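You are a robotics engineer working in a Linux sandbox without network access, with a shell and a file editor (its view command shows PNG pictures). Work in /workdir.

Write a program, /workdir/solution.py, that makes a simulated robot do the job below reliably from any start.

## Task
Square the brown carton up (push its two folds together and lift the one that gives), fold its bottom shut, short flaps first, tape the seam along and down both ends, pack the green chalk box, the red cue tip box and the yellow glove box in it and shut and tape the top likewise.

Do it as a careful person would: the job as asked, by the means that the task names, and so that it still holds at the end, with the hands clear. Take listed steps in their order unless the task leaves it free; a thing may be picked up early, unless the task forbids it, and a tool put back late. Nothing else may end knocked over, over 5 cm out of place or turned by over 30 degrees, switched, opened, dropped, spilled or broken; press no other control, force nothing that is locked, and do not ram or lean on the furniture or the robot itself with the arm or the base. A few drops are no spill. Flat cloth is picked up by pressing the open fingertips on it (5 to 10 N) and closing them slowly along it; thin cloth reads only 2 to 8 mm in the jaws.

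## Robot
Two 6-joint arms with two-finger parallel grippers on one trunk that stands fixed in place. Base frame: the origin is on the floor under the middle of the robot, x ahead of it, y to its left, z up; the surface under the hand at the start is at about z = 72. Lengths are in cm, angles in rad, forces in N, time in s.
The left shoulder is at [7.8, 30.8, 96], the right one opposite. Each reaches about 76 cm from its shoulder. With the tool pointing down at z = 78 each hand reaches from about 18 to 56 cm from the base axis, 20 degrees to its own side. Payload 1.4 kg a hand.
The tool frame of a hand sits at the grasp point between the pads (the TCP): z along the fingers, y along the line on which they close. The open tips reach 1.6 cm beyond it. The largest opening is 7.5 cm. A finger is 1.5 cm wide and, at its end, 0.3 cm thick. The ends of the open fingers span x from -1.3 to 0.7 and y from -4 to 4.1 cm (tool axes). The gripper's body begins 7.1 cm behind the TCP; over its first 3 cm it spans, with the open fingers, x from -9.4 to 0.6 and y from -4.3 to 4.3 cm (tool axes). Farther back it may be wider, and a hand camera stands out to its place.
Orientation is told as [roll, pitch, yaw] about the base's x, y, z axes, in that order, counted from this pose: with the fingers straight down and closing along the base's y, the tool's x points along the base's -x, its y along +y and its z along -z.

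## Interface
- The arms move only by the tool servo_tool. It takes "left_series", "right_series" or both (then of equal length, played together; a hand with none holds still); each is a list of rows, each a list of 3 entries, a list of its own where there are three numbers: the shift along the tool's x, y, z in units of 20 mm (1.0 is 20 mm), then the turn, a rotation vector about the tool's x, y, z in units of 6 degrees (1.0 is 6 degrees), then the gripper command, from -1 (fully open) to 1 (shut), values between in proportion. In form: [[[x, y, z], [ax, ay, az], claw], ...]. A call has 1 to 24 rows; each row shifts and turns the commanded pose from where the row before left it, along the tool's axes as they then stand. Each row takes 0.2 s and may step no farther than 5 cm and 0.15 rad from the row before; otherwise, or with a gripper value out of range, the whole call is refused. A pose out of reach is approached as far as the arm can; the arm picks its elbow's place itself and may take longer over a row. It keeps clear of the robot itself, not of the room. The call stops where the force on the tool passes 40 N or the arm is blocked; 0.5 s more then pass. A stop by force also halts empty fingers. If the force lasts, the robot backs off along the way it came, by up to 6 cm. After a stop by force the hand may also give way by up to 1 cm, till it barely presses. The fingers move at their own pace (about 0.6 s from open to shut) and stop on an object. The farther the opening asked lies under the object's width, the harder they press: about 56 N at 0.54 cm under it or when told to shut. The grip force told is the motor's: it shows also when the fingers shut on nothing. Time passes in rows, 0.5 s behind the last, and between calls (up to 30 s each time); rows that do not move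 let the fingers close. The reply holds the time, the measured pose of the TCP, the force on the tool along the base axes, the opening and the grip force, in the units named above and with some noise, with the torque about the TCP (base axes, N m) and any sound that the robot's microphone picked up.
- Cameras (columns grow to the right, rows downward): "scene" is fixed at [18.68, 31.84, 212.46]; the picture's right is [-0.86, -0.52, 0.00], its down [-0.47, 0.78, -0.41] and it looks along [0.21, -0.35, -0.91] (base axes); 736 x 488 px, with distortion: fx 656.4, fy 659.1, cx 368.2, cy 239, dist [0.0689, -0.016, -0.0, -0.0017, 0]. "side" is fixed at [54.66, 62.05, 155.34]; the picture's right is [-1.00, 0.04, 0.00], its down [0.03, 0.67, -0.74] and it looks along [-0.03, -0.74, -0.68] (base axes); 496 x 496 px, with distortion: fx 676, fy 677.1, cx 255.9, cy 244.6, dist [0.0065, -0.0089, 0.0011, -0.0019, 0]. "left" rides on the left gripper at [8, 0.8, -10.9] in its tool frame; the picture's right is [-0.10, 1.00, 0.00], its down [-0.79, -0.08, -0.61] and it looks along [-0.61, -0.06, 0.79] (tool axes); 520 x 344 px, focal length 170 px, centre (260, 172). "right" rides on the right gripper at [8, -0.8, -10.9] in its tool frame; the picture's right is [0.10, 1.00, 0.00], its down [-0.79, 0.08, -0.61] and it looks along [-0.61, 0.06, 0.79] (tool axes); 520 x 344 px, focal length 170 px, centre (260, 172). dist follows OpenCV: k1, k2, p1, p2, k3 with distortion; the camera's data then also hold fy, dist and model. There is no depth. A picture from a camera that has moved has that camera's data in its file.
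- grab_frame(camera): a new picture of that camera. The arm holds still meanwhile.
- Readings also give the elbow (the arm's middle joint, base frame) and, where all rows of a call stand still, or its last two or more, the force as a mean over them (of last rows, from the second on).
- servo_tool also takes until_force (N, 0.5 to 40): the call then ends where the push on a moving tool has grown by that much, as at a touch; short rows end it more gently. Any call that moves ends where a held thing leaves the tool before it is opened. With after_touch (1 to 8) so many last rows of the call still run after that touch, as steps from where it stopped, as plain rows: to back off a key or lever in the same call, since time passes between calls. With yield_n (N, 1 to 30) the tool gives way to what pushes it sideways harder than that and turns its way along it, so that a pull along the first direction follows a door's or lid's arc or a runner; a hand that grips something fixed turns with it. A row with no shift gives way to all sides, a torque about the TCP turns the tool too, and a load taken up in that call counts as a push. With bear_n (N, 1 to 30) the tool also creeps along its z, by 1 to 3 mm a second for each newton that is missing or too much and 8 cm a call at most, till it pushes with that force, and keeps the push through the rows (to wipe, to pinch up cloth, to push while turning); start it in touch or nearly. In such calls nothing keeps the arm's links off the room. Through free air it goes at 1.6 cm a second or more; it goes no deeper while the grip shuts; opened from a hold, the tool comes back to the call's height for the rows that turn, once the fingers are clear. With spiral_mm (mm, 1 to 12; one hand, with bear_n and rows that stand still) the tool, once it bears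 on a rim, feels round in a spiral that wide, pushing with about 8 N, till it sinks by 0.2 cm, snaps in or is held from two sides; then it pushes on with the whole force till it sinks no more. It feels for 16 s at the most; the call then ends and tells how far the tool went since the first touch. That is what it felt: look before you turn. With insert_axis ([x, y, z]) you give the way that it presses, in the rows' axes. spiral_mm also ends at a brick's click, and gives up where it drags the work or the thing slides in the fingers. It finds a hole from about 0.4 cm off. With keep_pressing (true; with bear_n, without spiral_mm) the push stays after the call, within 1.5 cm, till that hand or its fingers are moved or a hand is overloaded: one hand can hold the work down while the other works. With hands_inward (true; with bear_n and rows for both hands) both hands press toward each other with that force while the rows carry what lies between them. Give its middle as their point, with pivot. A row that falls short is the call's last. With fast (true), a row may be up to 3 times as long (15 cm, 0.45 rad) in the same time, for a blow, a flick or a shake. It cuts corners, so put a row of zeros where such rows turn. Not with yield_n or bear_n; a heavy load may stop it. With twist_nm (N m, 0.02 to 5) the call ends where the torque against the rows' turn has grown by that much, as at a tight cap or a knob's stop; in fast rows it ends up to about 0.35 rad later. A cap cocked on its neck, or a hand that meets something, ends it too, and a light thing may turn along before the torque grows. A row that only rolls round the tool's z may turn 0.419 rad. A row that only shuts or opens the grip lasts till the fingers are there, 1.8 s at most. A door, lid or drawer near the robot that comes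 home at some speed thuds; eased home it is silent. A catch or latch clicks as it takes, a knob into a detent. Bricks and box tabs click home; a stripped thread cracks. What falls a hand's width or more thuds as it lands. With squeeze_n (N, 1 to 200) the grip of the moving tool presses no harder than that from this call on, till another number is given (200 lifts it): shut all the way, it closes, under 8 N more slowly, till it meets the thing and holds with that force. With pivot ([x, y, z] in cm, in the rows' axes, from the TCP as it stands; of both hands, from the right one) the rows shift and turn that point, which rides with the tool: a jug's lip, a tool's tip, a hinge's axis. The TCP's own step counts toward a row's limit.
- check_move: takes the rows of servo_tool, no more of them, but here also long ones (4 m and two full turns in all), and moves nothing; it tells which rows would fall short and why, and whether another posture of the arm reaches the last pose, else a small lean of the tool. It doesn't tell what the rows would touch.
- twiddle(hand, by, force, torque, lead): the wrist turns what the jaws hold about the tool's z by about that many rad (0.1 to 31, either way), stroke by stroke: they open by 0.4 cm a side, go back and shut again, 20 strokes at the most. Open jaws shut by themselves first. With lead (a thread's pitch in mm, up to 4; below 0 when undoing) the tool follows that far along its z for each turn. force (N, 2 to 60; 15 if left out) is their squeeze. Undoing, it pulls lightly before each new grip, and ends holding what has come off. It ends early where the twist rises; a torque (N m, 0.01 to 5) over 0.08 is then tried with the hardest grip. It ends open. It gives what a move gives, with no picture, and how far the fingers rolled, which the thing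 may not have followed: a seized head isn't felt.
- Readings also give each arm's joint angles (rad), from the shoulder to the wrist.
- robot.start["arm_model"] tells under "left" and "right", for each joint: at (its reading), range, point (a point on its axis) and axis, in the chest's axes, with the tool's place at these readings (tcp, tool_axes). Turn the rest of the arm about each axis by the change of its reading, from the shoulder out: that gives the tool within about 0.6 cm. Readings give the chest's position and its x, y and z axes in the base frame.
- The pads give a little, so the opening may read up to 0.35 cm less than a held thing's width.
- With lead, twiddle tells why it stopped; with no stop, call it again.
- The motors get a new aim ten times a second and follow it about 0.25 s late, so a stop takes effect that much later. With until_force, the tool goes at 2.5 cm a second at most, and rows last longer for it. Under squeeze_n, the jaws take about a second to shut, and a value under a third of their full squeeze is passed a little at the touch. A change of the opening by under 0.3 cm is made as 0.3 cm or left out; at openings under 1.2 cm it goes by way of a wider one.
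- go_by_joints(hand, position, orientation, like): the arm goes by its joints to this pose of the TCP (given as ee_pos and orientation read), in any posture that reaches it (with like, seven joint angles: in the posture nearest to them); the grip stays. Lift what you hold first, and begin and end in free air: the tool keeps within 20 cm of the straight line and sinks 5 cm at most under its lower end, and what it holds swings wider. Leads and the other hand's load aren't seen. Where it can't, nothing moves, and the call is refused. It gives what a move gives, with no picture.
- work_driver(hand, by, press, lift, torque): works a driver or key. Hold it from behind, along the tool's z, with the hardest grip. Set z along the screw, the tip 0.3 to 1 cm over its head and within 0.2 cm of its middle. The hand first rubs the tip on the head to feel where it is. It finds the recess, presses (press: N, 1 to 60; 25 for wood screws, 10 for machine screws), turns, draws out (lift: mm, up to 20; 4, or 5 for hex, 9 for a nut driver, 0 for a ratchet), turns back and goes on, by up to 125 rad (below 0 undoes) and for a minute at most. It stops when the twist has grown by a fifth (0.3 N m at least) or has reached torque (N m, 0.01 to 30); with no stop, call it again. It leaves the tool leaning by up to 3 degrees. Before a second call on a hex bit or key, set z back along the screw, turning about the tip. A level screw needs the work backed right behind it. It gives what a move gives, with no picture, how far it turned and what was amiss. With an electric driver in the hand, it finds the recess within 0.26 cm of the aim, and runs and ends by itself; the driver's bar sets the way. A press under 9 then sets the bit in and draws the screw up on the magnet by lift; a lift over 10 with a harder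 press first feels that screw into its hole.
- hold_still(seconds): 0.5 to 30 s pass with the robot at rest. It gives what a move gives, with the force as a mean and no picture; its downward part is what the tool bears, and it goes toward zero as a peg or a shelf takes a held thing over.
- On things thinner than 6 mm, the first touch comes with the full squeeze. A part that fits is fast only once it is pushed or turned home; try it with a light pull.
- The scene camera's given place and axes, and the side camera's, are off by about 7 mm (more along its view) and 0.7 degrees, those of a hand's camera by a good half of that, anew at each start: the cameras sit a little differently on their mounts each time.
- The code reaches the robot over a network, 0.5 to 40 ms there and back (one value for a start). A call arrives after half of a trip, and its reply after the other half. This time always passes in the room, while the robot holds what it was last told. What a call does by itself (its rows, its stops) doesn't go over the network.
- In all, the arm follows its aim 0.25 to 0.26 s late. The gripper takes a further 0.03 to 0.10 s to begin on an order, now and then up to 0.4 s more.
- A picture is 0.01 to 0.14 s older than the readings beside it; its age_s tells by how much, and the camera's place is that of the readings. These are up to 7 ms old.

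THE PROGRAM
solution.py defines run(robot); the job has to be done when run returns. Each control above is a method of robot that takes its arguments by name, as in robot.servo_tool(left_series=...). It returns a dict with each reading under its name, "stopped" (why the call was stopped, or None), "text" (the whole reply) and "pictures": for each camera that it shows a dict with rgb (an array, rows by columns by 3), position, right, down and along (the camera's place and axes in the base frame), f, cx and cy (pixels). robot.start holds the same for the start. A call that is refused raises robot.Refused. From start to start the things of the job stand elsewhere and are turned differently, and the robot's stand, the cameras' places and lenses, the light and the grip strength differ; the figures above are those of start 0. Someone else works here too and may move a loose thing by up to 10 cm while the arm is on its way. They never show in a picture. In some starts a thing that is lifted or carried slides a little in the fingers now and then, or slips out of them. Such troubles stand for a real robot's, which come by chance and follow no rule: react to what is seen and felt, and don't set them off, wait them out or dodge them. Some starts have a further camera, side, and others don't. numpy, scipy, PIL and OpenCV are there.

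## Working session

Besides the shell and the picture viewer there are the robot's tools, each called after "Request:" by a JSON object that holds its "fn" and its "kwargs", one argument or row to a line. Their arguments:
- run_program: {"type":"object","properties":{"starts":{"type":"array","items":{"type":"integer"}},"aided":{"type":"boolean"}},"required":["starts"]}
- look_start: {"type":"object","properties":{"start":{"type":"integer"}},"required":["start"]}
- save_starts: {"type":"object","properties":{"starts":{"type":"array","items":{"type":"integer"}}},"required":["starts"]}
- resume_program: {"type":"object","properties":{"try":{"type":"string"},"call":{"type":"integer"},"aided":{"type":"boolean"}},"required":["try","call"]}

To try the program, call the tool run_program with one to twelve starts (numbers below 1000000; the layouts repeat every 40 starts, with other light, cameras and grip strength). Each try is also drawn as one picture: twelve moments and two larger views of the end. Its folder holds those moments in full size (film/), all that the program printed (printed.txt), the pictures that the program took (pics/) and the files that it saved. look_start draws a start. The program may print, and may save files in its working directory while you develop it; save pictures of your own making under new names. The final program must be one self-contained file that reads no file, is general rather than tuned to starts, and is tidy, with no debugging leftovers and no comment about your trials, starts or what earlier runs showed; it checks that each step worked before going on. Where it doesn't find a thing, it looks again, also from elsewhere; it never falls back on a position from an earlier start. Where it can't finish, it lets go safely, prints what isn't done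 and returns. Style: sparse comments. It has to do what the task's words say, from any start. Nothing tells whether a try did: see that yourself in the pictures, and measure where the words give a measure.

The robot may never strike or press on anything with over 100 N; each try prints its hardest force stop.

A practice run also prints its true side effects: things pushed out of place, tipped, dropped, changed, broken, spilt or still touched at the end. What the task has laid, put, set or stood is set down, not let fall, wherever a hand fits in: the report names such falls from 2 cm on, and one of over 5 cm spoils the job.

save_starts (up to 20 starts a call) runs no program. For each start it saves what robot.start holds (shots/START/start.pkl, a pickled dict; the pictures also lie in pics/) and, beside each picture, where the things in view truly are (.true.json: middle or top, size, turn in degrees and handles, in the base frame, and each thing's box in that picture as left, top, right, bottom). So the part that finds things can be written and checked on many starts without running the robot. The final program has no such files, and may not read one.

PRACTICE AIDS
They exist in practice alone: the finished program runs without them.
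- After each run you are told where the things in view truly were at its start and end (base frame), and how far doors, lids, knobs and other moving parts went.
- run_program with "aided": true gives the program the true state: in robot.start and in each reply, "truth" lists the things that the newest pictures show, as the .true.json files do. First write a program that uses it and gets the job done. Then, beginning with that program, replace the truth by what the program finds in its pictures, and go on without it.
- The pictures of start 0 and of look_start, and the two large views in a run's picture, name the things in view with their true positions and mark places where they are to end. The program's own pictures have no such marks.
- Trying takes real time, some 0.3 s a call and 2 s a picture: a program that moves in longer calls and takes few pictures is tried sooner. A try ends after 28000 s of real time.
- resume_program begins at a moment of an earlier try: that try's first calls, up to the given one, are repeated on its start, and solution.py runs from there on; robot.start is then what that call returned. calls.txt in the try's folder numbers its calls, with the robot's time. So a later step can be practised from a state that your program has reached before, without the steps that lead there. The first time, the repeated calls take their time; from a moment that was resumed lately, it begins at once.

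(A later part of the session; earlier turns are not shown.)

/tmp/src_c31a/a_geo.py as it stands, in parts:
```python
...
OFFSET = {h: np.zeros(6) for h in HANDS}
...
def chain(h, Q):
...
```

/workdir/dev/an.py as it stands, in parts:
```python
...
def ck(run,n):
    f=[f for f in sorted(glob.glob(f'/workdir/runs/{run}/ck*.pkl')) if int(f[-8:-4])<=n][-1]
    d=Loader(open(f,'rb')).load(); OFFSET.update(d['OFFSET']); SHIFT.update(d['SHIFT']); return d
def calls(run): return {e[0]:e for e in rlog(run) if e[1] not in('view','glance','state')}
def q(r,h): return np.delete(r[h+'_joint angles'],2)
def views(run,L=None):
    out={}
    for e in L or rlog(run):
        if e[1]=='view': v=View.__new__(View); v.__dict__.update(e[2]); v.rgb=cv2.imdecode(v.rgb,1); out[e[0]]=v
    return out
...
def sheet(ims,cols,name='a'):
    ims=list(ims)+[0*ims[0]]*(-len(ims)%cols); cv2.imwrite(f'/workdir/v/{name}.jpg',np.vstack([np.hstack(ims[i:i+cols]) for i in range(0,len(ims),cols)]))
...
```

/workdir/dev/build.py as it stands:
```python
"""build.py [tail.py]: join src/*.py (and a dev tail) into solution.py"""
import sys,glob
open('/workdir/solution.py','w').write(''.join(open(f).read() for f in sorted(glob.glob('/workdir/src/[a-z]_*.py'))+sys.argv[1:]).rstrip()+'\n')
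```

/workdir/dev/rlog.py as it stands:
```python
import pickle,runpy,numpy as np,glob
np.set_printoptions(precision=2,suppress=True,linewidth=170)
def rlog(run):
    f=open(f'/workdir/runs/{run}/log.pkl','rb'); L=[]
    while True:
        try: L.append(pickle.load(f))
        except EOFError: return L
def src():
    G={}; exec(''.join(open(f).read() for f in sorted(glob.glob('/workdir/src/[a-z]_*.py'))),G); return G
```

```bash
cd /workdir; grep -n "def sliding" -B2 -A40 src/f_steps.py; sed -n 1,60p dev/an.py; ls runs/139_start381/pics | awk -F_ '$1>=455 && $1<=507' | grep png | tr '\n' ' '
```

```text
645-# ---------------------------------------------------------------- the boxes
646-
647:def sliding(box, goal, blocks):
648-    """A fingertip presses on a box and drags it; behind its middle, unless the box is on edge and is to tip over."""
649-    shift, plans = vec(*goal[:2], TABLE) - box.at, []
650-    pull, R = unit(shift), tacky(cone(-Z, (0, 20, 35, 45, 55, 65), 24))
651-    R, ahead = R[R[:, 2, 1] > -.65], (.5 if box.on_edge else -1.3) * np.clip(2 * pull @ box.axes[:, 1], -1, 1)
652-    P, cost = tcp(box.at + box.height * Z + ahead * box.axes[:, 1], R, -Z), 2 * R[:, 2, 2] + 2 + (R[:, 2, 2] > -.6)
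653-    for h in HANDS:
654-        options = rate(h, [Stage(P + 2.5 * Z, R, blocks), Stage(P + Z, R, blocks + box.blocks(), 0, -7 * Z)]
655-                       + [Stage(P + u * shift, R, blocks, 0, -7 * Z + 3 * pull) for u in (.5, 1)], cost, 1)
656-        i = options.index[0]
657-
658-        def act(arms, h=h, p=P[i]):
659-            arms.move(step=1, **{h: Way(p + .8 * Z)})
660-            arms.move(step=.4, **{h: Way(p, force=-3 * Z)})
661-            if arms.pose(h)[0][2] < p[2] - 1.3:
662-                raise Trouble('the fingertip has missed the box')
663-            arms.move(step=.9, **{h: [Way(force=-box.pressure * Z), Way(force=box.pressure * (.45 * pull - Z)), Way(p + shift)]})
664-            arms.move(**{h: [Way(force=-5 * Z), Way(p + shift + .7 * Z, force=0 * Z), Way(p + shift + 3 * Z)]})
665-            return box.but(goal[:2])
666-
667-        plans.append(lone(options, {h: Way(P[i] + 2.5 * Z, R[i], 0)}, act))
668-    return better(plans)
669-
670-
671-def grasps(box, flip, lean, offset):
672-    """Poses of a hand that takes a box by its long sides."""
673-    along = flip[:, None] * box.axes[:, 0]
674-    return box.at + (box.height - .2) * Z + offset[:, None] * along, frame(tilted(-Z, along, lean), x=along)
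675-
676-
677-def picking(options, h, box, p, R, then):
678-    """The plan for picking a box up; its action tells the hand and what is to follow."""
679-    def act(arms):
680-        arms.move(step=1.2, **{h: Way(p)})
681-        arms.grip(h, 0, 15)
682-        if abs(arms.width(h) - box.size[1] + .2) > 1:
683-            raise Trouble(f'the fingers have not closed on the {box.name}')
684-        spine = (box.at + box.height / 2 * Z - p + np.outer((-1, 0, 1), box.axes[:, 0]) * (box.size[0] / 2 - 2)) @ R
685-        arms.load[h] = Load(1.5, spine[1], np.c_[spine, [3.1] * 3], box, Way(p, R, 7.5))
686-        arms.move(step=1.5, **{h: Way(p + 6 * Z)})
687-        return h, *then
import sys,os,pickle,glob,re; sys.path.insert(0,'/workdir/dev')
os.environ['OMP_NUM_THREADS']=os.environ['OPENBLAS_NUM_THREADS']='1'
from rlog import src,rlog
import numpy as np
GG=src(); globals().update(GG)
np.set_printoptions(precision=2,suppress=True,linewidth=190)
class Loader(pickle.Unpickler):
    def persistent_load(s,k): return None if k=='robot' else GG[k]
def ck(run,n):
    f=[f for f in sorted(glob.glob(f'/workdir/runs/{run}/ck*.pkl')) if int(f[-8:-4])<=n][-1]
    d=Loader(open(f,'rb')).load(); OFFSET.update(d['OFFSET']); SHIFT.update(d['SHIFT']); return d
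def calls(run): return {e[0]:e for e in rlog(run) if e[1] not in('view','glance','state')}
def q(r,h): return np.delete(r[h+'_joint angles'],2)
def views(run,L=None):
    out={}
    for e in L or rlog(run):
        if e[1]=='view': v=View.__new__(View); v.__dict__.update(e[2]); v.rgb=cv2.imdecode(v.rgb,1); out[e[0]]=v
    return out
def moves(run,a,b,hands=HANDS,frame_=None):
    """tip positions after calls a..b in a frame (origin, axes)"""
    ck(run,a); C=calls(run); o,A=frame_ or (0*Z,np.eye(3))
    for n in range(a,b+1):
        if n in C and 'left_joint angles' in C[n][3]:
            r=C[n][3]; s=''
            for h in hands: c=chain(h,q(r,h)+OFFSET[h]); s+=' %s tip%s F%s w%.1f'%(h[0],(c.P+c.R@TIP-o)@A,np.round(vec(*r[h+'_force'])@A),r[h+'_opening'])
            print(n,'%.0f'%r['t'],s)
    for h in hands: print(h,'z',c.R[:,2]@A if h==hands[-1] else chain(h,q(r,h)+OFFSET[h]).R[:,2]@A,'x',chain(h,q(r,h)+OFFSET[h]).R[:,0]@A)
def glances(run): return {e[0]:e[2] for e in rlog(run) if e[1]=='glance'}
def flatframe(run,n):
    f=glances(run)[n]['T']['brown carton']; return vec(*f['centre'][:2],72),spin(2,f['yaw']*DEG)
def survey(run):
    """bench and sights of the tour"""
    d=ck(run,min(n for n in [int(f[-8:-4]) for f in glob.glob(f'/workdir/runs/{run}/ck*.pkl')] if n>0)); b=d['job'].bench; V=list(views(run).values())[:23]
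    for v in V: v.C,v.A=v.told; OFFSET0={h:OFFSET[h].copy() for h in HANDS}
    S={h:SHIFT[h].copy() for h in HANDS}
    for v in V:
        if v.camera in HANDS:
            h=v.camera; at,axes=b.eyes.mount[h]; C,A=v.told; v.told=C,A
        v.C,v.A=b.eyes.locate(v,b.eyes.fix[v.camera])
    return d,b,[Sight(v,b.white[v.camera]) for v in V]
def draw(v,shape,x,col=(0,255,0),im=None,k=1):
    im=cv2.resize(v.rgb[...,::-1],None,fx=k,fy=k,interpolation=cv2.INTER_CUBIC) if im is None else im
    for paint,pol in shape(vec(*x)[None]).items(): cv2.polylines(im,np.int32((v.project(pol[0])+.5)*k*16-8),True,col,1,cv2.LINE_AA,4)
    return im
def crop(im,v,p,r,k=1,size=300):
    c=(v.project(p)+.5)*k; r=r*v.f[0]/norm(p-v.C)*k; M=np.float32([[size/2/r,0,size/2-c[0]*size/2/r],[0,size/2/r,size/2-c[1]*size/2/r]]); return cv2.warpAffine(im,M,(size,size),flags=cv2.INTER_CUBIC)
def sheet(ims,cols,name='a'):
    ims=list(ims)+[0*ims[0]]*(-len(ims)%cols); cv2.imwrite(f'/workdir/v/{name}.jpg',np.vstack([np.hstack(ims[i:i+cols]) for i in range(0,len(ims),cols)]))
def gun_x(T): g=T['red tape gun']; return vec(*(vec(*g['centre'])+spin(2,g['yaw']*DEG)@[3.75,.85,0])[:2],g['yaw'])
def acts(run,name):
    out=[]
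    for l in open(f'/workdir/runs/{run}/trace.txt'):
        if ' ACT '+name in l: out.append([int(l.split()[0])])
        elif out and len(out[-1])==1 and (' done ' in l or 'TROUBLE' in l): out[-1]+=[int(l.split()[0]),l.strip()[11:50]]
    return out
def why(h,stages,cost=0,top=1):
    """per-stage margins of the best candidate"""
    o=RATE(h,stages,cost,top); n=max(len(s.P) if s.P.ndim>1 else 1 for s in stages); i=o.index[0]; out=[]
    for s in stages:
        P,R=np.broadcast_to(s.P,(n,3))[i],np.broadcast_to(s.R,(n,3,3))[i]; Q,m=joints(h,P,R); c=chain(h,Q); L=Q+spring(h,c,s.force)
459_left.png 460_right.png 461_scene.png 464_left.png 465_right.png 466_scene.png 470_left.png 471_right.png 472_scene.png 481_left.png 482_right.png 483_scene.png 487_left.png 488_right.png 489_scene.png 491_left.png 492_right.png 493_scene.png 
```

```bash
cd /workdir; cat > /tmp/a1.py <<'E'
from an import *
run='139_start381'
d=ck(run,458); b=d['job'].bench; C=calls(run)
print('fixed'); 
for B in b.fixed[1:]: print(B.round(1).tolist())
for n in range(458,502):
    if n in C and 'left_joint angles' in C[n][3]:
        r=C[n][3]; c=chain('left',q(r,'left')+OFFSET['left'])
        print(n,C[n][1],'%.0f'%r['t'],'P',c.P,'z',c.R[:,2],'x',c.R[:,0],'F',np.round(r['left_force']),'M',r['left_moment'],'w',r['left_opening'],'el',r['left_elbow'], 'S' if r['stopped'] else '')
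ims=[cv2.resize(cv2.imread(f'/workdir/runs/{run}/pics/{n}.png'),(520,344)) for n in ('461_scene','459_left','460_right','472_scene','470_left','471_right')]
sheet(ims,3)
E
dev/py /tmp/a1.py; ls runs/139_start381/pics | grep png | tail -60 | head -5; sed -n 455,475p runs/139_start381/calls.txt | cut -c1-100
```

```text
fixed
[[94.5, 36.0, 72.0], [63.2, -64.1, 0.0], [-21.4, -21.1, 0.0], [0.0, 0.0, 9.0]]
[[70.5, -30.3, 83.2], [17.6, 15.6, 0.0], [5.1, -5.7, 13.2], [2.3, -2.6, -2.0]]
[[74.7, -35.0, 85.2], [17.6, 15.6, 0.0], [1.7, -1.9, 0.0], [0.0, 0.0, 13.2]]
[[32.9, -75.4, 85.2], [17.6, 15.6, 0.0], [3.3, -3.7, 0.0], [0.0, 0.0, 13.2]]
[[-5.6, -76.7, 72.0], [28.1, -28.5, 0.0], [-21.4, -21.1, 0.0], [0.0, 0.0, 7.0]]
459 servo_tool 876 P [70.76 -0.09 76.9 ] z [ 0.66 -0.47 -0.58] x [0.64 0.75 0.13] F [-11.   6.   3.] M [0.0, 0.16, 0.0] w 0.0 el [31.12, 17.38, 100.19] 
460 servo_tool 877 P [70.79 -0.1  76.47] z [ 0.67 -0.47 -0.58] x [0.64 0.75 0.13] F [-12.   6.   7.] M [-0.05, 0.13, -0.02] w 0.0 el [31.12, 17.4, 99.79] 
461 servo_tool 882 P [61.56  4.23 73.36] z [ 0.66 -0.39 -0.64] x [0.65 0.73 0.22] F [ 6. -8. -2.] M [1.42, -0.91, 1.43] w 0.0 el [28.91, 17.8, 107.1] S
462 hold_still 883 P [61.52  4.17 73.35] z [ 0.67 -0.38 -0.64] x [0.65 0.72 0.25] F [ 8. -9. -2.] M [1.67, -1.01, 1.58] w 0.0 el [28.8, 17.6, 107.11] 
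463 servo_tool 885 P [61.47  4.12 73.3 ] z [ 0.67 -0.36 -0.65] x [0.65 0.71 0.28] F [ 5. -7. -0.] M [1.44, -0.92, 1.42] w 0.0 el [28.81, 17.4, 106.99] 
464 servo_tool 887 P [62.12  2.95 74.69] z [ 0.69 -0.36 -0.62] x [0.64 0.7  0.31] F [ 7. -5. -1.] M [1.37, 1.37, 1.02] w 3.42 el [28.51, 17.11, 107.1] S
465 servo_tool 888 P [62.07  2.84 74.78] z [ 0.7  -0.36 -0.62] x [0.64 0.7  0.31] F [ 8. -5. -4.] M [1.17, 0.89, 1.11] w 3.45 el [28.5, 17.0, 107.1] S
466 servo_tool 889 P [62.07  2.92 74.65] z [ 0.69 -0.35 -0.63] x [0.64 0.7  0.32] F [10. -7. -3.] M [1.41, 1.32, 1.12] w 3.42 el [28.5, 17.0, 107.1] 
467 go_by_joints 890 P [62.1   2.85 74.7 ] z [ 0.69 -0.34 -0.63] x [0.64 0.69 0.32] F [ 5. -6. -4.] M [0.74, 0.05, 1.16] w 3.45 el [28.4, 16.89, 107.1] 
468 servo_tool 891 P [62.67  1.77 76.13] z [ 0.7  -0.37 -0.61] x [0.64 0.71 0.3 ] F [ 8. -6. -4.] M [1.08, 0.42, 1.2] w 7.38 el [28.21, 16.9, 107.39] S
469 servo_tool 893 P [62.78  1.79 76.18] z [ 0.7  -0.36 -0.62] x [0.64 0.71 0.3 ] F [ 9. -6. -4.] M [1.27, 0.71, 1.2] w 7.38 el [28.21, 16.8, 107.3] 
470 servo_tool 894 P [62.66  1.66 76.26] z [ 0.7  -0.38 -0.61] x [0.64 0.71 0.3 ] F [ 9. -6. -5.] M [0.97, 0.39, 1.15] w 7.38 el [28.22, 16.92, 107.4] S
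471 servo_tool 895 P [62.73  1.74 76.19] z [ 0.7  -0.37 -0.62] x [0.64 0.71 0.3 ] F [11. -6. -5.] M [1.16, 0.76, 1.13] w 7.38 el [28.19, 16.81, 107.32] 
472 servo_tool 898 P [62.69  1.66 76.16] z [ 0.7  -0.37 -0.62] x [0.64 0.7  0.3 ] F [10. -6. -4.] M [1.19, 1.15, 0.97] w 7.35 el [28.19, 16.81, 107.32] 
473 go_by_joints 899 P [62.67  1.67 76.12] z [ 0.69 -0.37 -0.62] x [0.64 0.7  0.3 ] F [12. -6. -4.] M [1.23, 1.17, 0.95] w 7.35 el [28.19, 16.81, 107.32] 
477 go_by_joints 900 P [62.67  1.57 76.18] z [ 0.7  -0.37 -0.62] x [0.64 0.7  0.31] F [ 9. -6. -4.] M [1.13, 0.7, 1.17] w 7.38 el [28.19, 16.81, 107.32] 
478 servo_tool 902 P [62.65  1.58 76.15] z [ 0.69 -0.36 -0.62] x [0.64 0.7  0.31] F [10. -6. -6.] M [1.05, 0.52, 1.22] w 7.38 el [28.19, 16.69, 107.29] S
479 servo_tool 903 P [62.71  1.65 76.17] z [ 0.69 -0.36 -0.63] x [0.64 0.7  0.31] F [10. -6. -7.] M [1.17, 0.5, 1.16] w 7.38 el [28.19, 16.69, 107.29] 
480 servo_tool 904 P [62.63  1.6  76.16] z [ 0.69 -0.37 -0.61] x [0.64 0.7  0.3 ] F [ 9. -6. -5.] M [1.02, 0.34, 1.06] w 7.38 el [28.19, 16.79, 107.4] S
481 servo_tool 905 P [62.63  1.57 76.12] z [ 0.69 -0.37 -0.62] x [0.65 0.7  0.31] F [10. -6. -5.] M [1.18, 0.72, 1.16] w 7.38 el [28.2, 16.81, 107.29] 
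482 servo_tool 909 P [62.68  1.55 76.18] z [ 0.69 -0.36 -0.62] x [0.65 0.7  0.31] F [10. -8. -4.] M [1.22, 1.07, 1.14] w 7.35 el [28.2, 16.81, 107.29] 
483 go_by_joints 910 P [62.7   1.59 76.19] z [ 0.69 -0.36 -0.62] x [0.65 0.7  0.31] F [10. -6. -4.] M [1.21, 1.26, 0.95] w 7.35 el [28.2, 16.81, 107.29] 
487 go_by_joints 912 P [62.7   1.62 76.09] z [ 0.69 -0.36 -0.63] x [0.65 0.7  0.31] F [ 8. -6. -5.] M [1.15, 0.63, 1.18] w 7.38 el [28.19, 16.7, 107.3] 
488 servo_tool 914 P [62.8   1.83 76.19] z [ 0.69 -0.37 -0.62] x [0.64 0.7  0.3 ] F [ 8. -6. -6.] M [1.2, 0.38, 1.09] w 7.38 el [28.31, 16.91, 107.4] S
489 servo_tool 915 P [62.81  1.78 76.18] z [ 0.69 -0.36 -0.62] x [0.64 0.7  0.31] F [ 9. -5. -5.] M [1.22, 0.62, 1.03] w 7.38 el [28.2, 16.81, 107.3] 
490 servo_tool 916 P [62.68  1.73 76.21] z [ 0.7  -0.38 -0.61] x [0.64 0.7  0.3 ] F [ 8. -6. -5.] M [0.97, 0.3, 1.05] w 7.38 el [28.19, 16.9, 107.39] S
491 servo_tool 918 P [62.71  1.72 76.15] z [ 0.69 -0.37 -0.62] x [0.65 0.7  0.31] F [ 9. -6. -5.] M [1.17, 0.76, 1.12] w 7.38 el [28.23, 16.8, 107.4] 
492 servo_tool 923 P [62.72  1.73 76.11] z [ 0.69 -0.37 -0.62] x [0.65 0.7  0.31] F [10. -6. -3.] M [1.25, 1.33, 0.89] w 7.35 el [28.2, 16.81, 107.29] 
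493 servo_tool 926 P [62.71  1.78 76.08] z [ 0.69 -0.36 -0.62] x [0.65 0.7  0.31] F [ 9. -6. -4.] M [1.24, 1.29, 0.96] w 7.35 el [28.2, 16.81, 107.29] 
497 go_by_joints 929 P [62.69  1.68 76.11] z [ 0.69 -0.36 -0.62] x [0.65 0.7  0.31] F [ 9. -6. -3.] M [1.21, 1.07, 1.09] w 7.35 el [28.2, 16.81, 107.29] 
498 servo_tool 931 P [63.72  2.78 76.77] z [ 0.55 -0.44 -0.71] x [0.66 0.75 0.04] F [-0.  0. -3.] M [0.03, -0.05, -0.02] w 7.44 el [28.81, 18.5, 107.91] S
499 servo_tool 932 P [63.9   2.52 76.97] z [ 0.55 -0.44 -0.7 ] x [0.67 0.74 0.07] F [ 0. -0.  1.] M [-0.04, 0.13, 0.01] w 7.44 el [28.81, 18.4, 107.9] 
500 servo_tool 934 P [60.67  4.41 81.61] z [ 0.55 -0.45 -0.71] x [0.68 0.73 0.07] F [ 8. -4. -4.] M [-0.06, -0.03, 0.08] w 7.44 el [25.91, 20.1, 113.0] 
501 servo_tool 935 P [60.64  4.57 81.57] z [ 0.55 -0.44 -0.71] x [0.68 0.73 0.07] F [ 8. -5. -3.] M [-0.06, -0.04, 0.09] w 7.44 el [25.79, 20.12, 113.09] 
576_scene.png
579_left.png
580_right.png
581_scene.png
584_left.png
455 875.1 s servo_tool
456 875.1 s grab_frame
457 875.2 s grab_frame
458 875.2 s grab_frame
459 876.4 s servo_tool
460 877.3 s servo_tool
461 881.9 s servo_tool
462 883.4 s hold_still
463 884.7 s servo_tool
464 886.8 s servo_tool
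465 887.8 s servo_tool
466 889.3 s servo_tool
467 890.1 s go_by_joints
468 891.4 s servo_tool
469 892.7 s servo_tool
470 893.8 s servo_tool
471 895.3 s servo_tool
472 897.9 s servo_tool
473 898.6 s go_by_joints
474 898.6 s grab_frame
475 898.6 s grab_frame
```

View /workdir/v/a.jpg

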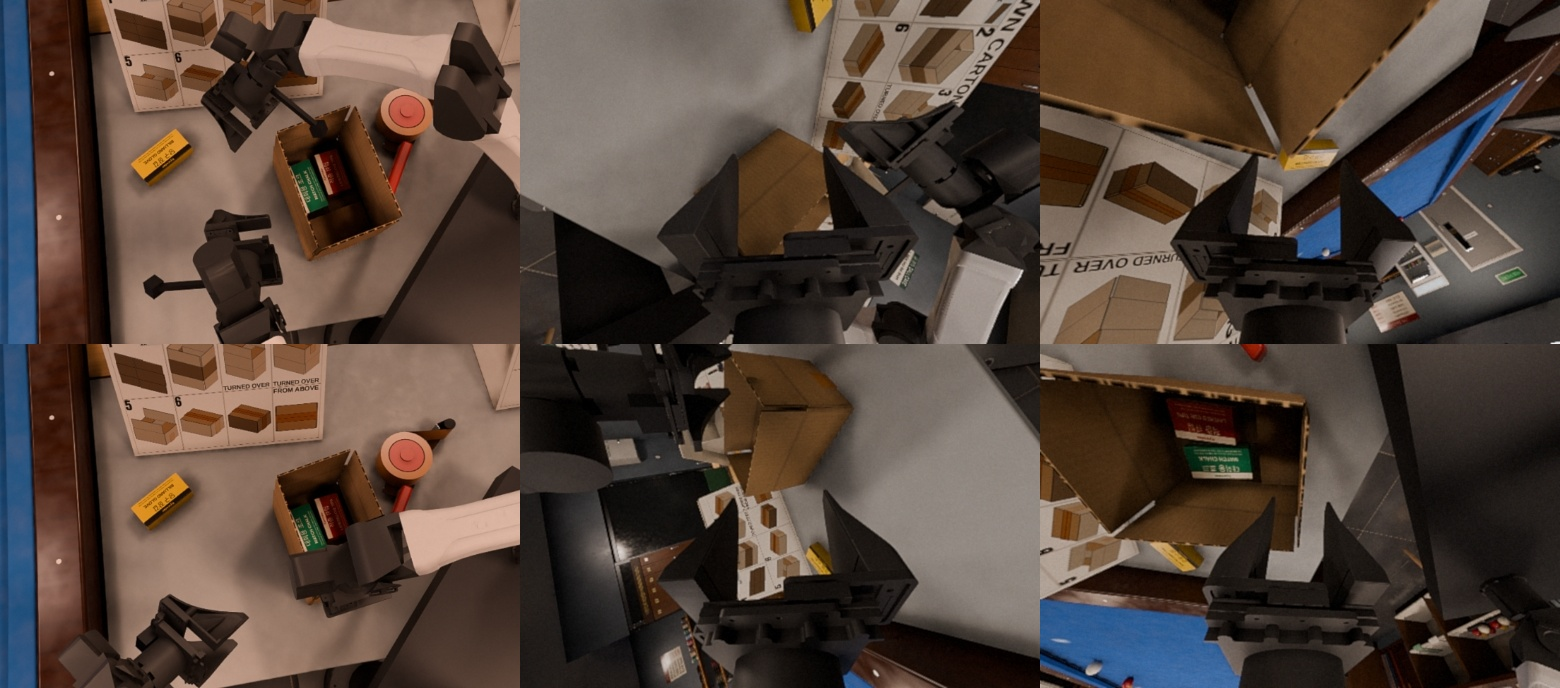

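```bash
cd /workdir; cat > /tmp/a1.py <<'E'
from an import *
run='139_start381'
V=views(run); print([n for n in V if 450<n<510])
ims=[cv2.resize(V[n].rgb[...,::-1],(520,344)) for n in (458,456,457,476,474,475,496,494,495)]
sheet(ims,3)
E
dev/py /tmp/a1.py
```

```text
[452, 453, 454, 456, 457, 458, 474, 475, 476, 484, 485, 486, 494, 495, 496, 504, 505, 506]
```

View /workdir/v/a.jpg

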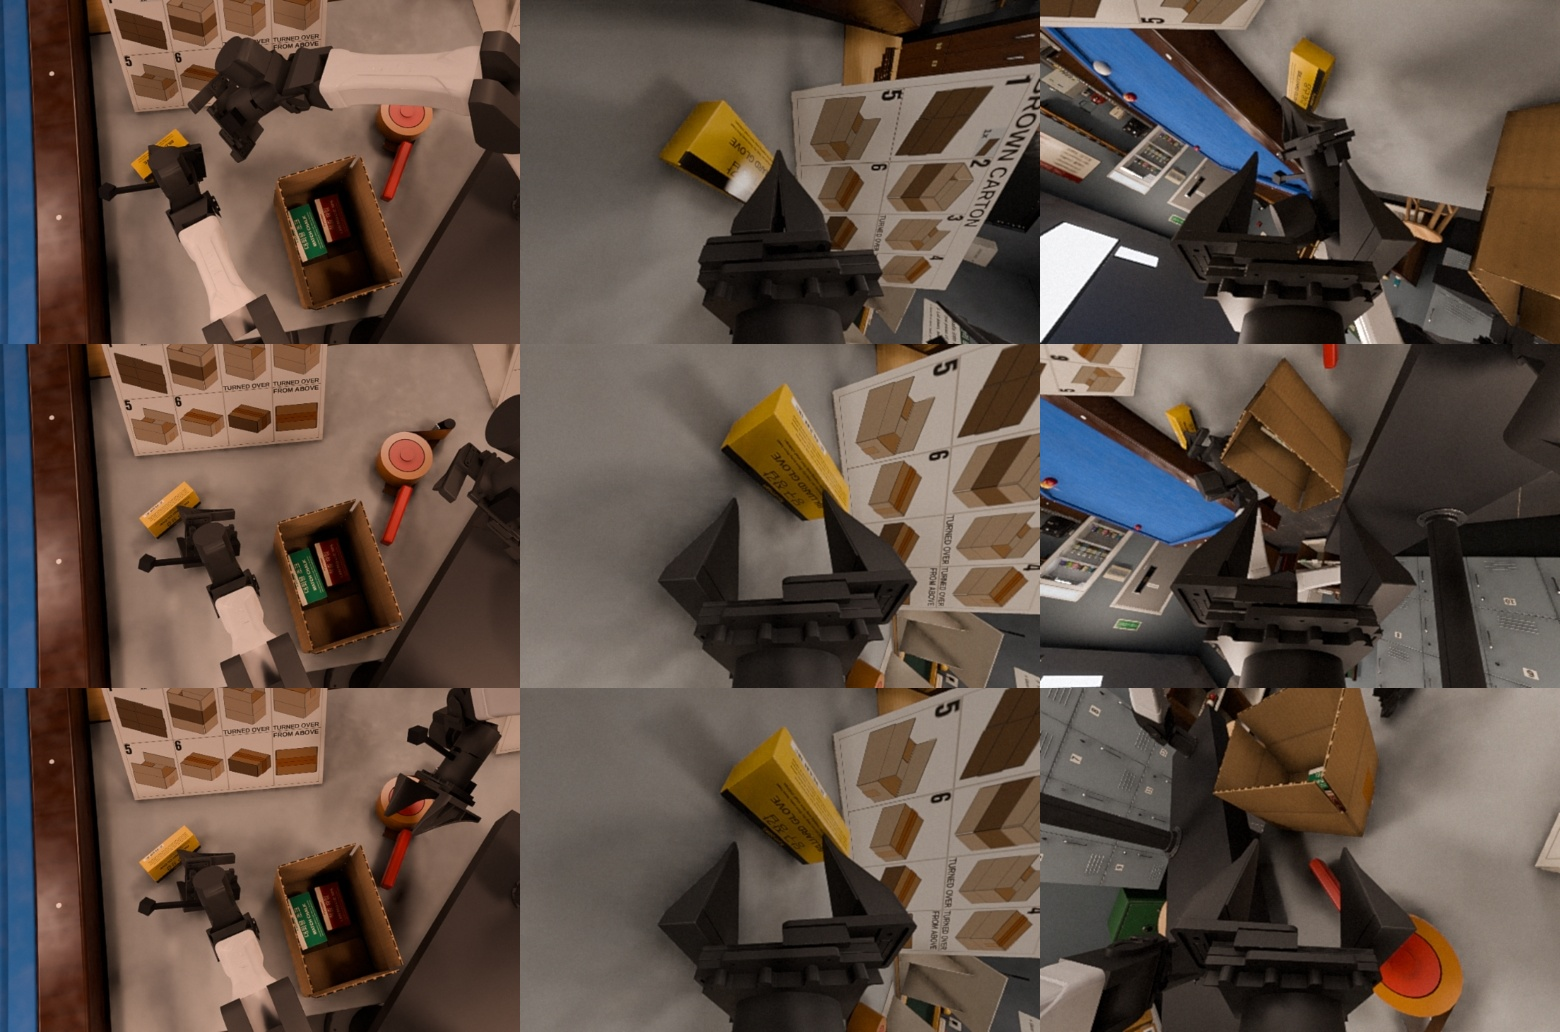

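```bash
cd /workdir; python3 dev/build.py; python3 -m py_compile solution.py && cmp solution.py solution_c31_plain.bak && tail -14 solution.py; grep -n "open(\|pickle\|truth" solution.py
```

```text
                ('putting the tape gun back', self.put_gun_back), ('drawing the hands back', self.rest)]


def run(robot):
    job = Job(robot)
    steps = job.steps()
    for i, (name, step) in enumerate(steps):
        try:
            step()
        except Exception as trouble:
            print(f'Stopped while {name}: {trouble}. Not done:', '; '.join(name for name, _ in steps[i:]))
            job.arms.let_go()
            return
    print('The carton is packed and taped.')
```

Request:
{"fn": "run_program", "kwargs": {
  "starts": [382,383,384,385,387,388,389,390,391,392]
}}

```text
start 382: the program ran to its end; ended at 1364 s after 747 calls; force stops 0; side effects: none; picture: runs/140_start382/film.png
truly, at the start (base frame, cm): brown carton middle [47.2, -11.1, 72.2], turned -130.0 degrees; green chalk box middle [43.1, 9.8, 73.4], turned -128.0 degrees; brown carton inside top [43.8, -8.3, 79.8], turned -130.0 degrees; red cue tip box middle [54.6, 7.6, 73.5], turned -114.0 degrees; yellow glove box middle [70.3, -6.3, 73.7], turned -2.0 degrees; brown carton back bottom flap middle [30.8, -16.9, 73.1], turned to 0.0 degrees (shut 90.0, open 0.0); brown carton back wall middle [37.6, -22.6, 73.1], turned to 178.0 degrees (shut 90.0, open 0.0); brown carton back top flap middle [44.4, -28.3, 73.1], turned to 0.0 degrees (shut 90.0, open 0.0); brown carton front bottom flap middle [40.4, -5.4, 72.2], turned to 0.0 degrees (shut 90.0, open 0.0); brown carton left bottom flap middle [43.0, -3.0, 72.8], turned to 0.0 degrees (shut 90.0, open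 0.0); brown carton left wall middle [49.5, -8.4, 72.8], turned to 2.0 degrees (shut 90.0, open 0.0); brown carton front top flap middle [54.0, -16.8, 72.2], turned to 0.0 degrees (shut 90.0, open 0.0); red tape gun middle [19.8, -34.4, 74.9], turned -23.0 degrees; brown carton left top flap middle [56.0, -13.9, 72.8], turned to 0.0 degrees (shut 90.0, open 0.0); carton leaflet middle [56.3, -48.7, 85.3], turned -142.0 degrees
truly, at the end (base frame, cm): brown carton middle [47.5, -11.3, 77.2], turned -39.0 degrees; green chalk box middle [47.5, -17.0, 74.1], turned -36.0 degrees; brown carton inside top [42.7, -17.2, 72.8], turned -39.0 degrees; red cue tip box middle [43.3, -21.9, 74.2], turned 140.0 degrees; yellow glove box middle [41.9, -18.3, 77.1], turned 52.0 degrees; brown carton back top flap middle [40.6, -20.5, 82.3], turned to 90.2 degrees (shut 90.0, open 0.0); brown carton back wall middle [38.2, -23.5, 77.2], turned to 92.0 degrees (shut 90.0, open 0.0); brown carton right top flap middle [48.5, -22.1, 81.8], turned to 91.5 degrees (shut 90.0, open 0.0); brown carton left top flap middle [37.2, -12.6, 81.6], turned to 95.4 degrees (shut 90.0, open 0.0); brown carton front top flap middle [45.1, -14.2, 82.3], turned to 90.5 degrees (shut 90.0, open 0.0); red tape gun middle [19.1, -34.1, 74.9], turned -27.0 degrees; brown carton right wall middle [51.5, -24.5, 77.2], turned to 88.0 degrees (shut 90.0, open 0.0); brown carton left wall middle [34.2, -10.3, 77.2], turned to 88.0 degrees (shut 90.0, open 0.0); brown carton back bottom flap middle [40.6, -20.5, 72.2], turned to 90.0 degrees (shut 90.0, open 0.0); carton leaflet middle [56.3, -48.7, 85.3], turned -142.0 degrees; brown carton left bottom flap middle [37.2, -12.6, 72.7], turned to 91.9 degrees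 (shut 90.0, open 0.0)
truly, parts that move: brown carton back bottom flap turns from 90 (shut) to 0 (open) degrees: 0 at the start, 0 to 90.4 on the way, 90 at the end; brown carton back wall turns from 90 (shut) to 0 (open) degrees: 178 at the start, 45 to 178 on the way, 92 at the end; brown carton back top flap turns from 90 (shut) to 0 (open) degrees: 0 at the start, -1.5 to 90.3 on the way, 90.2 at the end; brown carton front bottom flap turns from 90 (shut) to 0 (open) degrees: 0 at the start, 0 to 90.5 on the way, 90 at the end; brown carton left bottom flap turns from 90 (shut) to 0 (open) degrees: 0 at the start, 0 to 159.1 on the way, 91.9 at the end; brown carton left wall turns from 90 (shut) to 0 (open) degrees: 2 at the start, 2 to 135 on the way, 88 at the end; brown carton front top flap turns from 90 (shut) to 0 (open) degrees: 0 at the start, -0.4 to 90.5 on the way, 90.5 at the end; brown carton left top flap turns from 90 (shut) to 0 (open) degrees: 0 at the start, -1.5 to 158.7 on the way, 95.4 at the end
Trouble: stopped in row 6 (right hand): the held thing left the tool; the commanded pose is now the measured one
The carton is packed and taped.

start 383: the program ran to its end; ended at 1286 s after 714 calls; force stops 0; side effects: none; picture: runs/140_start383/film.png
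truly, at the start (base frame, cm): brown carton middle [41.6, -5.2, 72.2], turned -111.0 degrees; green chalk box middle [53.1, 19.4, 73.4], turned 57.0 degrees; brown carton inside top [37.4, -3.7, 79.8], turned -111.0 degrees; red cue tip box middle [59.4, 9.0, 73.5], turned -19.0 degrees; yellow glove box middle [72.0, 3.4, 73.7], turned 14.0 degrees; brown carton back bottom flap middle [28.0, -16.1, 73.1], turned to 0.0 degrees (shut 90.0, open 0.0); brown carton back wall middle [36.3, -19.3, 73.1], turned to 178.0 degrees (shut 90.0, open 0.0); brown carton front bottom flap middle [33.3, -2.1, 72.2], turned to 0.0 degrees (shut 90.0, open 0.0); brown carton left bottom flap middle [34.9, 1.1, 72.8], turned to 0.0 degrees (shut 90.0, open 0.0); brown carton left wall middle [42.8, -1.9, 72.8], turned to 2.0 degrees (shut 90.0, open 0.0); brown carton back top flap middle [44.6, -22.4, 73.1], turned to 0.0 degrees (shut 90.0, open 0.0); brown carton front top flap middle [49.9, -8.4, 72.2], turned to 0.0 degrees (shut 90.0, open 0.0); brown carton left top flap middle [50.8, -4.9, 72.8], turned to 0.0 degrees (shut 90.0, open 0.0); red tape gun middle [24.4, -40.1, 74.9], turned -64.0 degrees; carton leaflet middle [66.8, -31.2, 85.3], turned -135.0 degrees
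truly, at the end (base frame, cm): brown carton middle [37.1, -12.2, 77.2], turned 137.0 degrees; green chalk box middle [45.9, -5.7, 74.0], turned -40.0 degrees; brown carton inside top [42.4, -6.6, 72.8], turned 137.0 degrees; red cue tip box middle [43.7, -11.2, 74.3], turned -39.0 degrees; yellow glove box middle [42.6, -6.2, 77.1], turned -136.0 degrees; brown carton right top flap middle [36.9, -1.3, 81.7], turned to 93.7 degrees (shut 90.0, open 0.0); red tape gun middle [24.9, -39.7, 74.9], turned -63.0 degrees; brown carton front top flap middle [39.8, -9.4, 82.3], turned to 90.3 degrees (shut 90.0, open 0.0); brown carton left top flap middle [47.5, -11.6, 81.9], turned to 90.0 degrees (shut 90.0, open 0.0); brown carton right wall middle [34.1, 1.2, 77.2], turned to 88.0 degrees (shut 90.0, open 0.0); brown carton back top flap middle [44.7, -3.4, 82.3], turned to 90.1 degrees (shut 90.0, open 0.0); brown carton back wall middle [47.3, -0.6, 77.2], turned to 92.0 degrees (shut 90.0, open 0.0); brown carton left wall middle [50.4, -14.1, 77.2], turned to 88.0 degrees (shut 90.0, open 0.0); brown carton front bottom flap middle [39.8, -9.4, 72.2], turned to 90.0 degrees (shut 90.0, open 0.0); brown carton left bottom flap middle [47.5, -11.6, 72.5], turned to 89.7 degrees (shut 90.0, open 0.0); brown carton back bottom flap middle [44.7, -3.4, 72.2], turned to 90.0 degrees (shut 90.0, open 0.0)
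truly, parts that move: brown carton back bottom flap turns from 90 (shut) to 0 (open) degrees: 0 at the start, -1.5 to 90.5 on the way, 90 at the end; brown carton back wall turns from 90 (shut) to 0 (open) degrees: 178 at the start, 45 to 178 on the way, 92 at the end; brown carton front bottom flap turns from 90 (shut) to 0 (open) degrees: 0 at the start, 0 to 90.5 on the way, 90 at the end; brown carton left bottom flap turns from 90 (shut) to 0 (open) degrees: 0 at the start, -2.6 to 159.3 on the way, 89.7 at the end; brown carton left wall turns from 90 (shut) to 0 (open) degrees: 2 at the start, 2 to 135 on the way, 88 at the end; brown carton back top flap turns from 90 (shut) to 0 (open) degrees: 0 at the start, 0 to 90.3 on the way, 90.1 at the end; brown carton front top flap turns from 90 (shut) to 0 (open) degrees: 0 at the start, -1.5 to 90.3 on the way, 90.3 at the end; brown carton left top flap turns from 90 (shut) to 0 (open) degrees: 0 at the start, 0 to 144.1 on the way, 90 at the end
Trouble: the folds do not give
Trouble: the folds do not give
Trouble: a flap does not go down
The carton is packed and taped.

start 384: the program ran to its end; ended at 1253 s after 683 calls; force stops 0; side effects: none; picture: runs/140_start384/film.png
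truly, at the start (base frame, cm): brown carton middle [50.5, -3.6, 72.2], turned -156.0 degrees; green chalk box middle [53.2, 25.2, 73.4], turned 131.0 degrees; brown carton inside top [48.7, 0.5, 79.8], turned -156.0 degrees; red cue tip box middle [61.2, 15.4, 73.5], turned -148.0 degrees; yellow glove box middle [71.6, -1.1, 73.7], turned -47.0 degrees; brown carton back wall middle [36.8, -9.7, 73.1], turned to 178.0 degrees (shut 90.0, open 0.0); brown carton right bottom flap middle [30.1, -3.4, 72.4], turned to -0.0 degrees (shut 90.0, open 0.0); brown carton back bottom flap middle [33.2, -1.6, 73.1], turned to 0.0 degrees (shut 90.0, open 0.0); brown carton back top flap middle [40.4, -17.8, 73.1], turned to 0.0 degrees (shut 90.0, open 0.0); red tape gun middle [19.2, -27.9, 74.9], turned -70.0 degrees; brown carton front bottom flap middle [46.9, 4.5, 72.2], turned to 0.0 degrees (shut 90.0, open 0.0); brown carton left bottom flap middle [50.2, 5.6, 72.8], turned to 0.0 degrees (shut 90.0, open 0.0); brown carton front top flap middle [54.1, -11.7, 72.2], turned to 0.0 degrees (shut 90.0, open 0.0); brown carton left wall middle [53.7, -2.2, 72.8], turned to 2.0 degrees (shut 90.0, open 0.0); brown carton left top flap middle [57.2, -9.9, 72.8], turned to 0.0 degrees (shut 90.0, open 0.0); carton leaflet middle [63.8, -35.5, 85.3], turned -135.0 degrees
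truly, at the end (base frame, cm): brown carton middle [47.5, 0.2, 77.2], turned -46.0 degrees; green chalk box middle [46.3, -4.5, 74.0], turned 142.0 degrees; brown carton inside top [42.0, -5.1, 72.8], turned -46.0 degrees; red cue tip box middle [43.3, -9.7, 74.2], turned 136.0 degrees; yellow glove box middle [41.9, -5.4, 77.1], turned -132.0 degrees; brown carton left top flap middle [37.1, 0.1, 81.7], turned to 93.0 degrees (shut 90.0, open 0.0); red tape gun middle [19.4, -28.1, 74.9], turned -67.0 degrees; brown carton left wall middle [34.4, 2.7, 77.2], turned to 87.9 degrees (shut 90.0, open 0.0); brown carton front top flap middle [44.8, -2.4, 82.3], turned to 90.2 degrees (shut 90.0, open 0.0); brown carton back top flap middle [39.6, -8.2, 82.3], turned to 90.3 degrees (shut 90.0, open 0.0); brown carton back wall middle [36.9, -10.8, 77.2], turned to 92.1 degrees (shut 90.0, open 0.0); brown carton right top flap middle [47.2, -10.7, 81.9], turned to 90.0 degrees (shut 90.0, open 0.0); brown carton left bottom flap middle [37.1, 0.1, 72.5], turned to 89.7 degrees (shut 90.0, open 0.0); brown carton right wall middle [50.0, -13.3, 77.2], turned to 87.9 degrees (shut 90.0, open 0.0); brown carton front bottom flap middle [44.8, -2.4, 72.2], turned to 90.0 degrees (shut 90.0, open 0.0); carton leaflet middle [63.8, -35.5, 85.3], turned -135.0 degrees
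truly, parts that move: brown carton back wall turns from 90 (shut) to 0 (open) degrees: 178 at the start, 45 to 178 on the way, 92.1 at the end; brown carton right bottom flap turns from 90 (shut) to 0 (open) degrees: -0 at the start, -1.8 to 156.3 on the way, 89.7 at the end; brown carton back bottom flap turns from 90 (shut) to 0 (open) degrees: 0 at the start, -1.5 to 90.4 on the way, 90 at the end; brown carton back top flap turns from 90 (shut) to 0 (open) degrees: 0 at the start, -0.4 to 90.3 on the way, 90.3 at the end; brown carton front bottom flap turns from 90 (shut) to 0 (open) degrees: 0 at the start, -1.1 to 90.4 on the way, 90 at the end; brown carton left bottom flap turns from 90 (shut) to 0 (open) degrees: 0 at the start, 0 to 152.9 on the way, 89.7 at the end; brown carton front top flap turns from 90 (shut) to 0 (open) degrees: 0 at the start, -0.2 to 90.3 on the way, 90.2 at the end; brown carton left wall turns from 90 (shut) to 0 (open) degrees: 2 at the start, 2 to 135 on the way, 87.9 at the end
The carton is packed and taped.

start 385: the program ran to its end; ended at 1355 s after 727 calls; force stops 0; side effects: none; picture: runs/140_start385/film.png
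truly, at the start (base frame, cm): brown carton middle [41.0, -1.2, 72.2], turned -159.0 degrees; green chalk box middle [50.0, 24.9, 73.4], turned -124.0 degrees; brown carton inside top [39.5, 2.9, 79.8], turned -159.0 degrees; red cue tip box middle [53.5, 13.4, 73.5], turned -44.0 degrees; yellow glove box middle [65.6, 6.3, 73.7], turned 175.0 degrees; brown carton back top flap middle [30.1, -14.8, 73.1], turned to 0.0 degrees (shut 90.0, open 0.0); brown carton back wall middle [27.0, -6.5, 73.1], turned to 178.0 degrees (shut 90.0, open 0.0); brown carton front top flap middle [44.1, -9.6, 72.2], turned to 0.0 degrees (shut 90.0, open 0.0); brown carton back bottom flap middle [23.9, 1.8, 73.1], turned to 0.0 degrees (shut 90.0, open 0.0); brown carton right bottom flap middle [20.7, 0.2, 72.4], turned to -0.0 degrees (shut 90.0, open 0.0); brown carton left top flap middle [47.3, -8.0, 72.8], turned to 0.0 degrees (shut 90.0, open 0.0); brown carton left wall middle [44.3, 0.0, 72.8], turned to 2.0 degrees (shut 90.0, open 0.0); brown carton front bottom flap middle [37.9, 7.1, 72.2], turned to 0.0 degrees (shut 90.0, open 0.0); brown carton left bottom flap middle [41.3, 7.9, 72.8], turned to 0.0 degrees (shut 90.0, open 0.0); red tape gun middle [21.1, -37.3, 74.9], turned -40.0 degrees; carton leaflet middle [64.6, -28.8, 85.3], turned -147.0 degrees
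truly, at the end (base frame, cm): brown carton middle [48.1, 0.5, 77.2], turned -43.0 degrees; green chalk box middle [47.3, -4.9, 74.1], turned 139.0 degrees; brown carton inside top [42.8, -5.1, 72.8], turned -43.0 degrees; red cue tip box middle [44.3, -10.7, 74.3], turned -39.0 degrees; yellow glove box middle [42.7, -5.2, 77.0], turned 48.0 degrees; brown carton left top flap middle [37.7, -0.2, 81.6], turned to 94.1 degrees (shut 90.0, open 0.0); red tape gun middle [22.6, -37.5, 74.9], turned -52.0 degrees; brown carton left wall middle [34.9, 2.3, 77.2], turned to 87.9 degrees (shut 90.0, open 0.0); brown carton front top flap middle [45.5, -2.3, 82.3], turned to 90.3 degrees (shut 90.0, open 0.0); brown carton back top flap middle [40.6, -8.3, 82.3], turned to 90.3 degrees (shut 90.0, open 0.0); brown carton back wall middle [38.0, -11.1, 77.2], turned to 92.1 degrees (shut 90.0, open 0.0); brown carton right top flap middle [48.3, -10.5, 81.9], turned to 90.0 degrees (shut 90.0, open 0.0); brown carton left bottom flap middle [37.7, -0.2, 72.5], turned to 89.7 degrees (shut 90.0, open 0.0); brown carton right wall middle [51.2, -13.0, 77.2], turned to 87.9 degrees (shut 90.0, open 0.0); brown carton front bottom flap middle [45.5, -2.3, 72.2], turned to 90.0 degrees (shut 90.0, open 0.0); brown carton back bottom flap middle [40.6, -8.3, 72.2], turned to 90.0 degrees (shut 90.0, open 0.0)
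truly, parts that move: brown carton back top flap turns from 90 (shut) to 0 (open) degrees: 0 at the start, -6.4 to 90.3 on the way, 90.3 at the end; brown carton back wall turns from 90 (shut) to 0 (open) degrees: 178 at the start, 45 to 178 on the way, 92.1 at the end; brown carton front top flap turns from 90 (shut) to 0 (open) degrees: 0 at the start, 0 to 90.3 on the way, 90.3 at the end; brown carton back bottom flap turns from 90 (shut) to 0 (open) degrees: 0 at the start, 0 to 90.4 on the way, 90 at the end; brown carton right bottom flap turns from 90 (shut) to 0 (open) degrees: -0 at the start, -1.2 to 158.1 on the way, 89.7 at the end; brown carton left top flap turns from 90 (shut) to 0 (open) degrees: 0 at the start, -1.7 to 157.1 on the way, 94.1 at the end; brown carton left wall turns from 90 (shut) to 0 (open) degrees: 2 at the start, 2 to 135 on the way, 87.9 at the end; brown carton front bottom flap turns from 90 (shut) to 0 (open) degrees: 0 at the start, -1.2 to 90.3 on the way, 90 at the end
The carton is packed and taped.

start 387: the program ran to its end; ended at 1607 s after 880 calls; force stops 1, the hardest at 40 N; side effects: none; picture: runs/140_start387/film.png
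truly, at the start (base frame, cm): brown carton middle [42.7, -15.6, 72.2], turned -150.0 degrees; green chalk box middle [35.3, 3.6, 73.4], turned -124.0 degrees; brown carton inside top [40.5, -11.7, 79.8], turned -150.0 degrees; red cue tip box middle [45.5, 13.0, 73.5], turned 44.0 degrees; yellow glove box middle [60.2, 2.0, 73.7], turned 93.0 degrees; brown carton back wall middle [29.8, -23.1, 73.1], turned to 178.0 degrees (shut 90.0, open 0.0); brown carton back bottom flap middle [25.3, -15.5, 73.1], turned to 0.0 degrees (shut 90.0, open 0.0); brown carton front bottom flap middle [38.2, -7.9, 72.2], turned to 0.0 degrees (shut 90.0, open 0.0); brown carton left wall middle [45.7, -13.8, 72.8], turned to 2.0 degrees (shut 90.0, open 0.0); brown carton left bottom flap middle [41.4, -6.5, 72.8], turned to 0.0 degrees (shut 90.0, open 0.0); brown carton back top flap middle [34.3, -30.8, 73.1], turned to 0.0 degrees (shut 90.0, open 0.0); brown carton right bottom flap middle [22.5, -17.6, 72.4], turned to -0.0 degrees (shut 90.0, open 0.0); brown carton front top flap middle [47.2, -23.2, 72.2], turned to 0.0 degrees (shut 90.0, open 0.0); brown carton left top flap middle [50.0, -21.1, 72.8], turned to 0.0 degrees (shut 90.0, open 0.0); red tape gun middle [15.2, -35.4, 74.9], turned -41.0 degrees; carton leaflet middle [69.1, -37.2, 85.3], turned -130.0 degrees
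truly, at the end (base frame, cm): brown carton middle [47.0, 0.7, 77.2], turned -41.0 degrees; green chalk box middle [46.1, -4.6, 74.0], turned -35.0 degrees; brown carton inside top [42.0, -5.2, 72.8], turned -41.0 degrees; red cue tip box middle [43.0, -10.2, 74.2], turned -39.0 degrees; yellow glove box middle [41.5, -5.5, 77.1], turned 52.0 degrees; brown carton left top flap middle [36.7, -0.4, 81.7], turned to 92.7 degrees (shut 90.0, open 0.0); red tape gun middle [15.2, -35.6, 74.9], turned -41.0 degrees; brown carton left wall middle [33.7, 1.9, 77.2], turned to 87.8 degrees (shut 90.0, open 0.0); brown carton front top flap middle [44.5, -2.2, 82.3], turned to 90.3 degrees (shut 90.0, open 0.0); brown carton back top flap middle [39.9, -8.4, 82.3], turned to 90.3 degrees (shut 90.0, open 0.0); brown carton back wall middle [37.4, -11.3, 77.2], turned to 92.2 degrees (shut 90.0, open 0.0); brown carton right top flap middle [47.7, -10.2, 81.9], turned to 90.2 degrees (shut 90.0, open 0.0); brown carton left bottom flap middle [36.7, -0.4, 72.5], turned to 89.7 degrees (shut 90.0, open 0.0); brown carton right wall middle [50.7, -12.6, 77.2], turned to 87.8 degrees (shut 90.0, open 0.0); brown carton front bottom flap middle [44.5, -2.2, 72.2], turned to 90.0 degrees (shut 90.0, open 0.0); brown carton back bottom flap middle [39.9, -8.4, 72.2], turned to 90.0 degrees (shut 90.0, open 0.0)
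truly, parts that move: brown carton back wall turns from 90 (shut) to 0 (open) degrees: 178 at the start, 45 to 178 on the way, 92.2 at the end; brown carton back bottom flap turns from 90 (shut) to 0 (open) degrees: 0 at the start, -0.6 to 90.4 on the way, 90 at the end; brown carton front bottom flap turns from 90 (shut) to 0 (open) degrees: 0 at the start, 0 to 90.4 on the way, 90 at the end; brown carton left wall turns from 90 (shut) to 0 (open) degrees: 2 at the start, 2 to 135 on the way, 87.8 at the end; brown carton left bottom flap turns from 90 (shut) to 0 (open) degrees: 0 at the start, 0 to 152.3 on the way, 89.7 at the end; brown carton back top flap turns from 90 (shut) to 0 (open) degrees: 0 at the start, -0.7 to 90.3 on the way, 90.3 at the end; brown carton right bottom flap turns from 90 (shut) to 0 (open) degrees: -0 at the start, -2.1 to 158.9 on the way, 89.7 at the end; brown carton front top flap turns from 90 (shut) to 0 (open) degrees: 0 at the start, 0 to 90.3 on the way, 90.3 at the end
Trouble: stopped in row 11 (left hand): the force on the tool passed its limit at 40 N (the readings are from after the stop); the commanded pose is now the measured one
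Trouble: the fingertip has missed the box
The carton is packed and taped.

start 388: the program ran to its end; ended at 2736 s after 1647 calls; force stops 84, the hardest at 83 N; side effects: none; picture: runs/140_start388/film.png
truly, at the start (base frame, cm): brown carton middle [30.7, -6.8, 72.2], turned -137.0 degrees; green chalk box middle [43.7, 15.2, 73.4], turned 71.0 degrees; brown carton inside top [27.7, -3.5, 79.8], turned -137.0 degrees; red cue tip box middle [50.3, -0.6, 73.5], turned -171.0 degrees; yellow glove box middle [63.3, 4.1, 73.7], turned -8.0 degrees; brown carton left bottom flap middle [27.5, 1.8, 72.8], turned to 0.0 degrees (shut 90.0, open 0.0); brown carton front bottom flap middle [24.7, -0.3, 72.2], turned to 0.0 degrees (shut 90.0, open 0.0); brown carton left wall middle [33.3, -4.4, 72.8], turned to 2.0 degrees (shut 90.0, open 0.0); brown carton back wall middle [19.7, -17.0, 73.1], turned to 178.0 degrees (shut 90.0, open 0.0); brown carton back bottom flap middle [13.7, -10.5, 73.1], turned to 0.0 degrees (shut 90.0, open 0.0); brown carton back top flap middle [25.8, -23.5, 73.1], turned to 0.0 degrees (shut 90.0, open 0.0); brown carton front top flap middle [36.8, -13.3, 72.2], turned to 0.0 degrees (shut 90.0, open 0.0); brown carton left top flap middle [39.1, -10.6, 72.8], turned to 0.0 degrees (shut 90.0, open 0.0); carton leaflet middle [53.5, -33.5, 85.3], turned -141.0 degrees; red tape gun middle [13.8, -44.3, 74.9], turned -22.0 degrees
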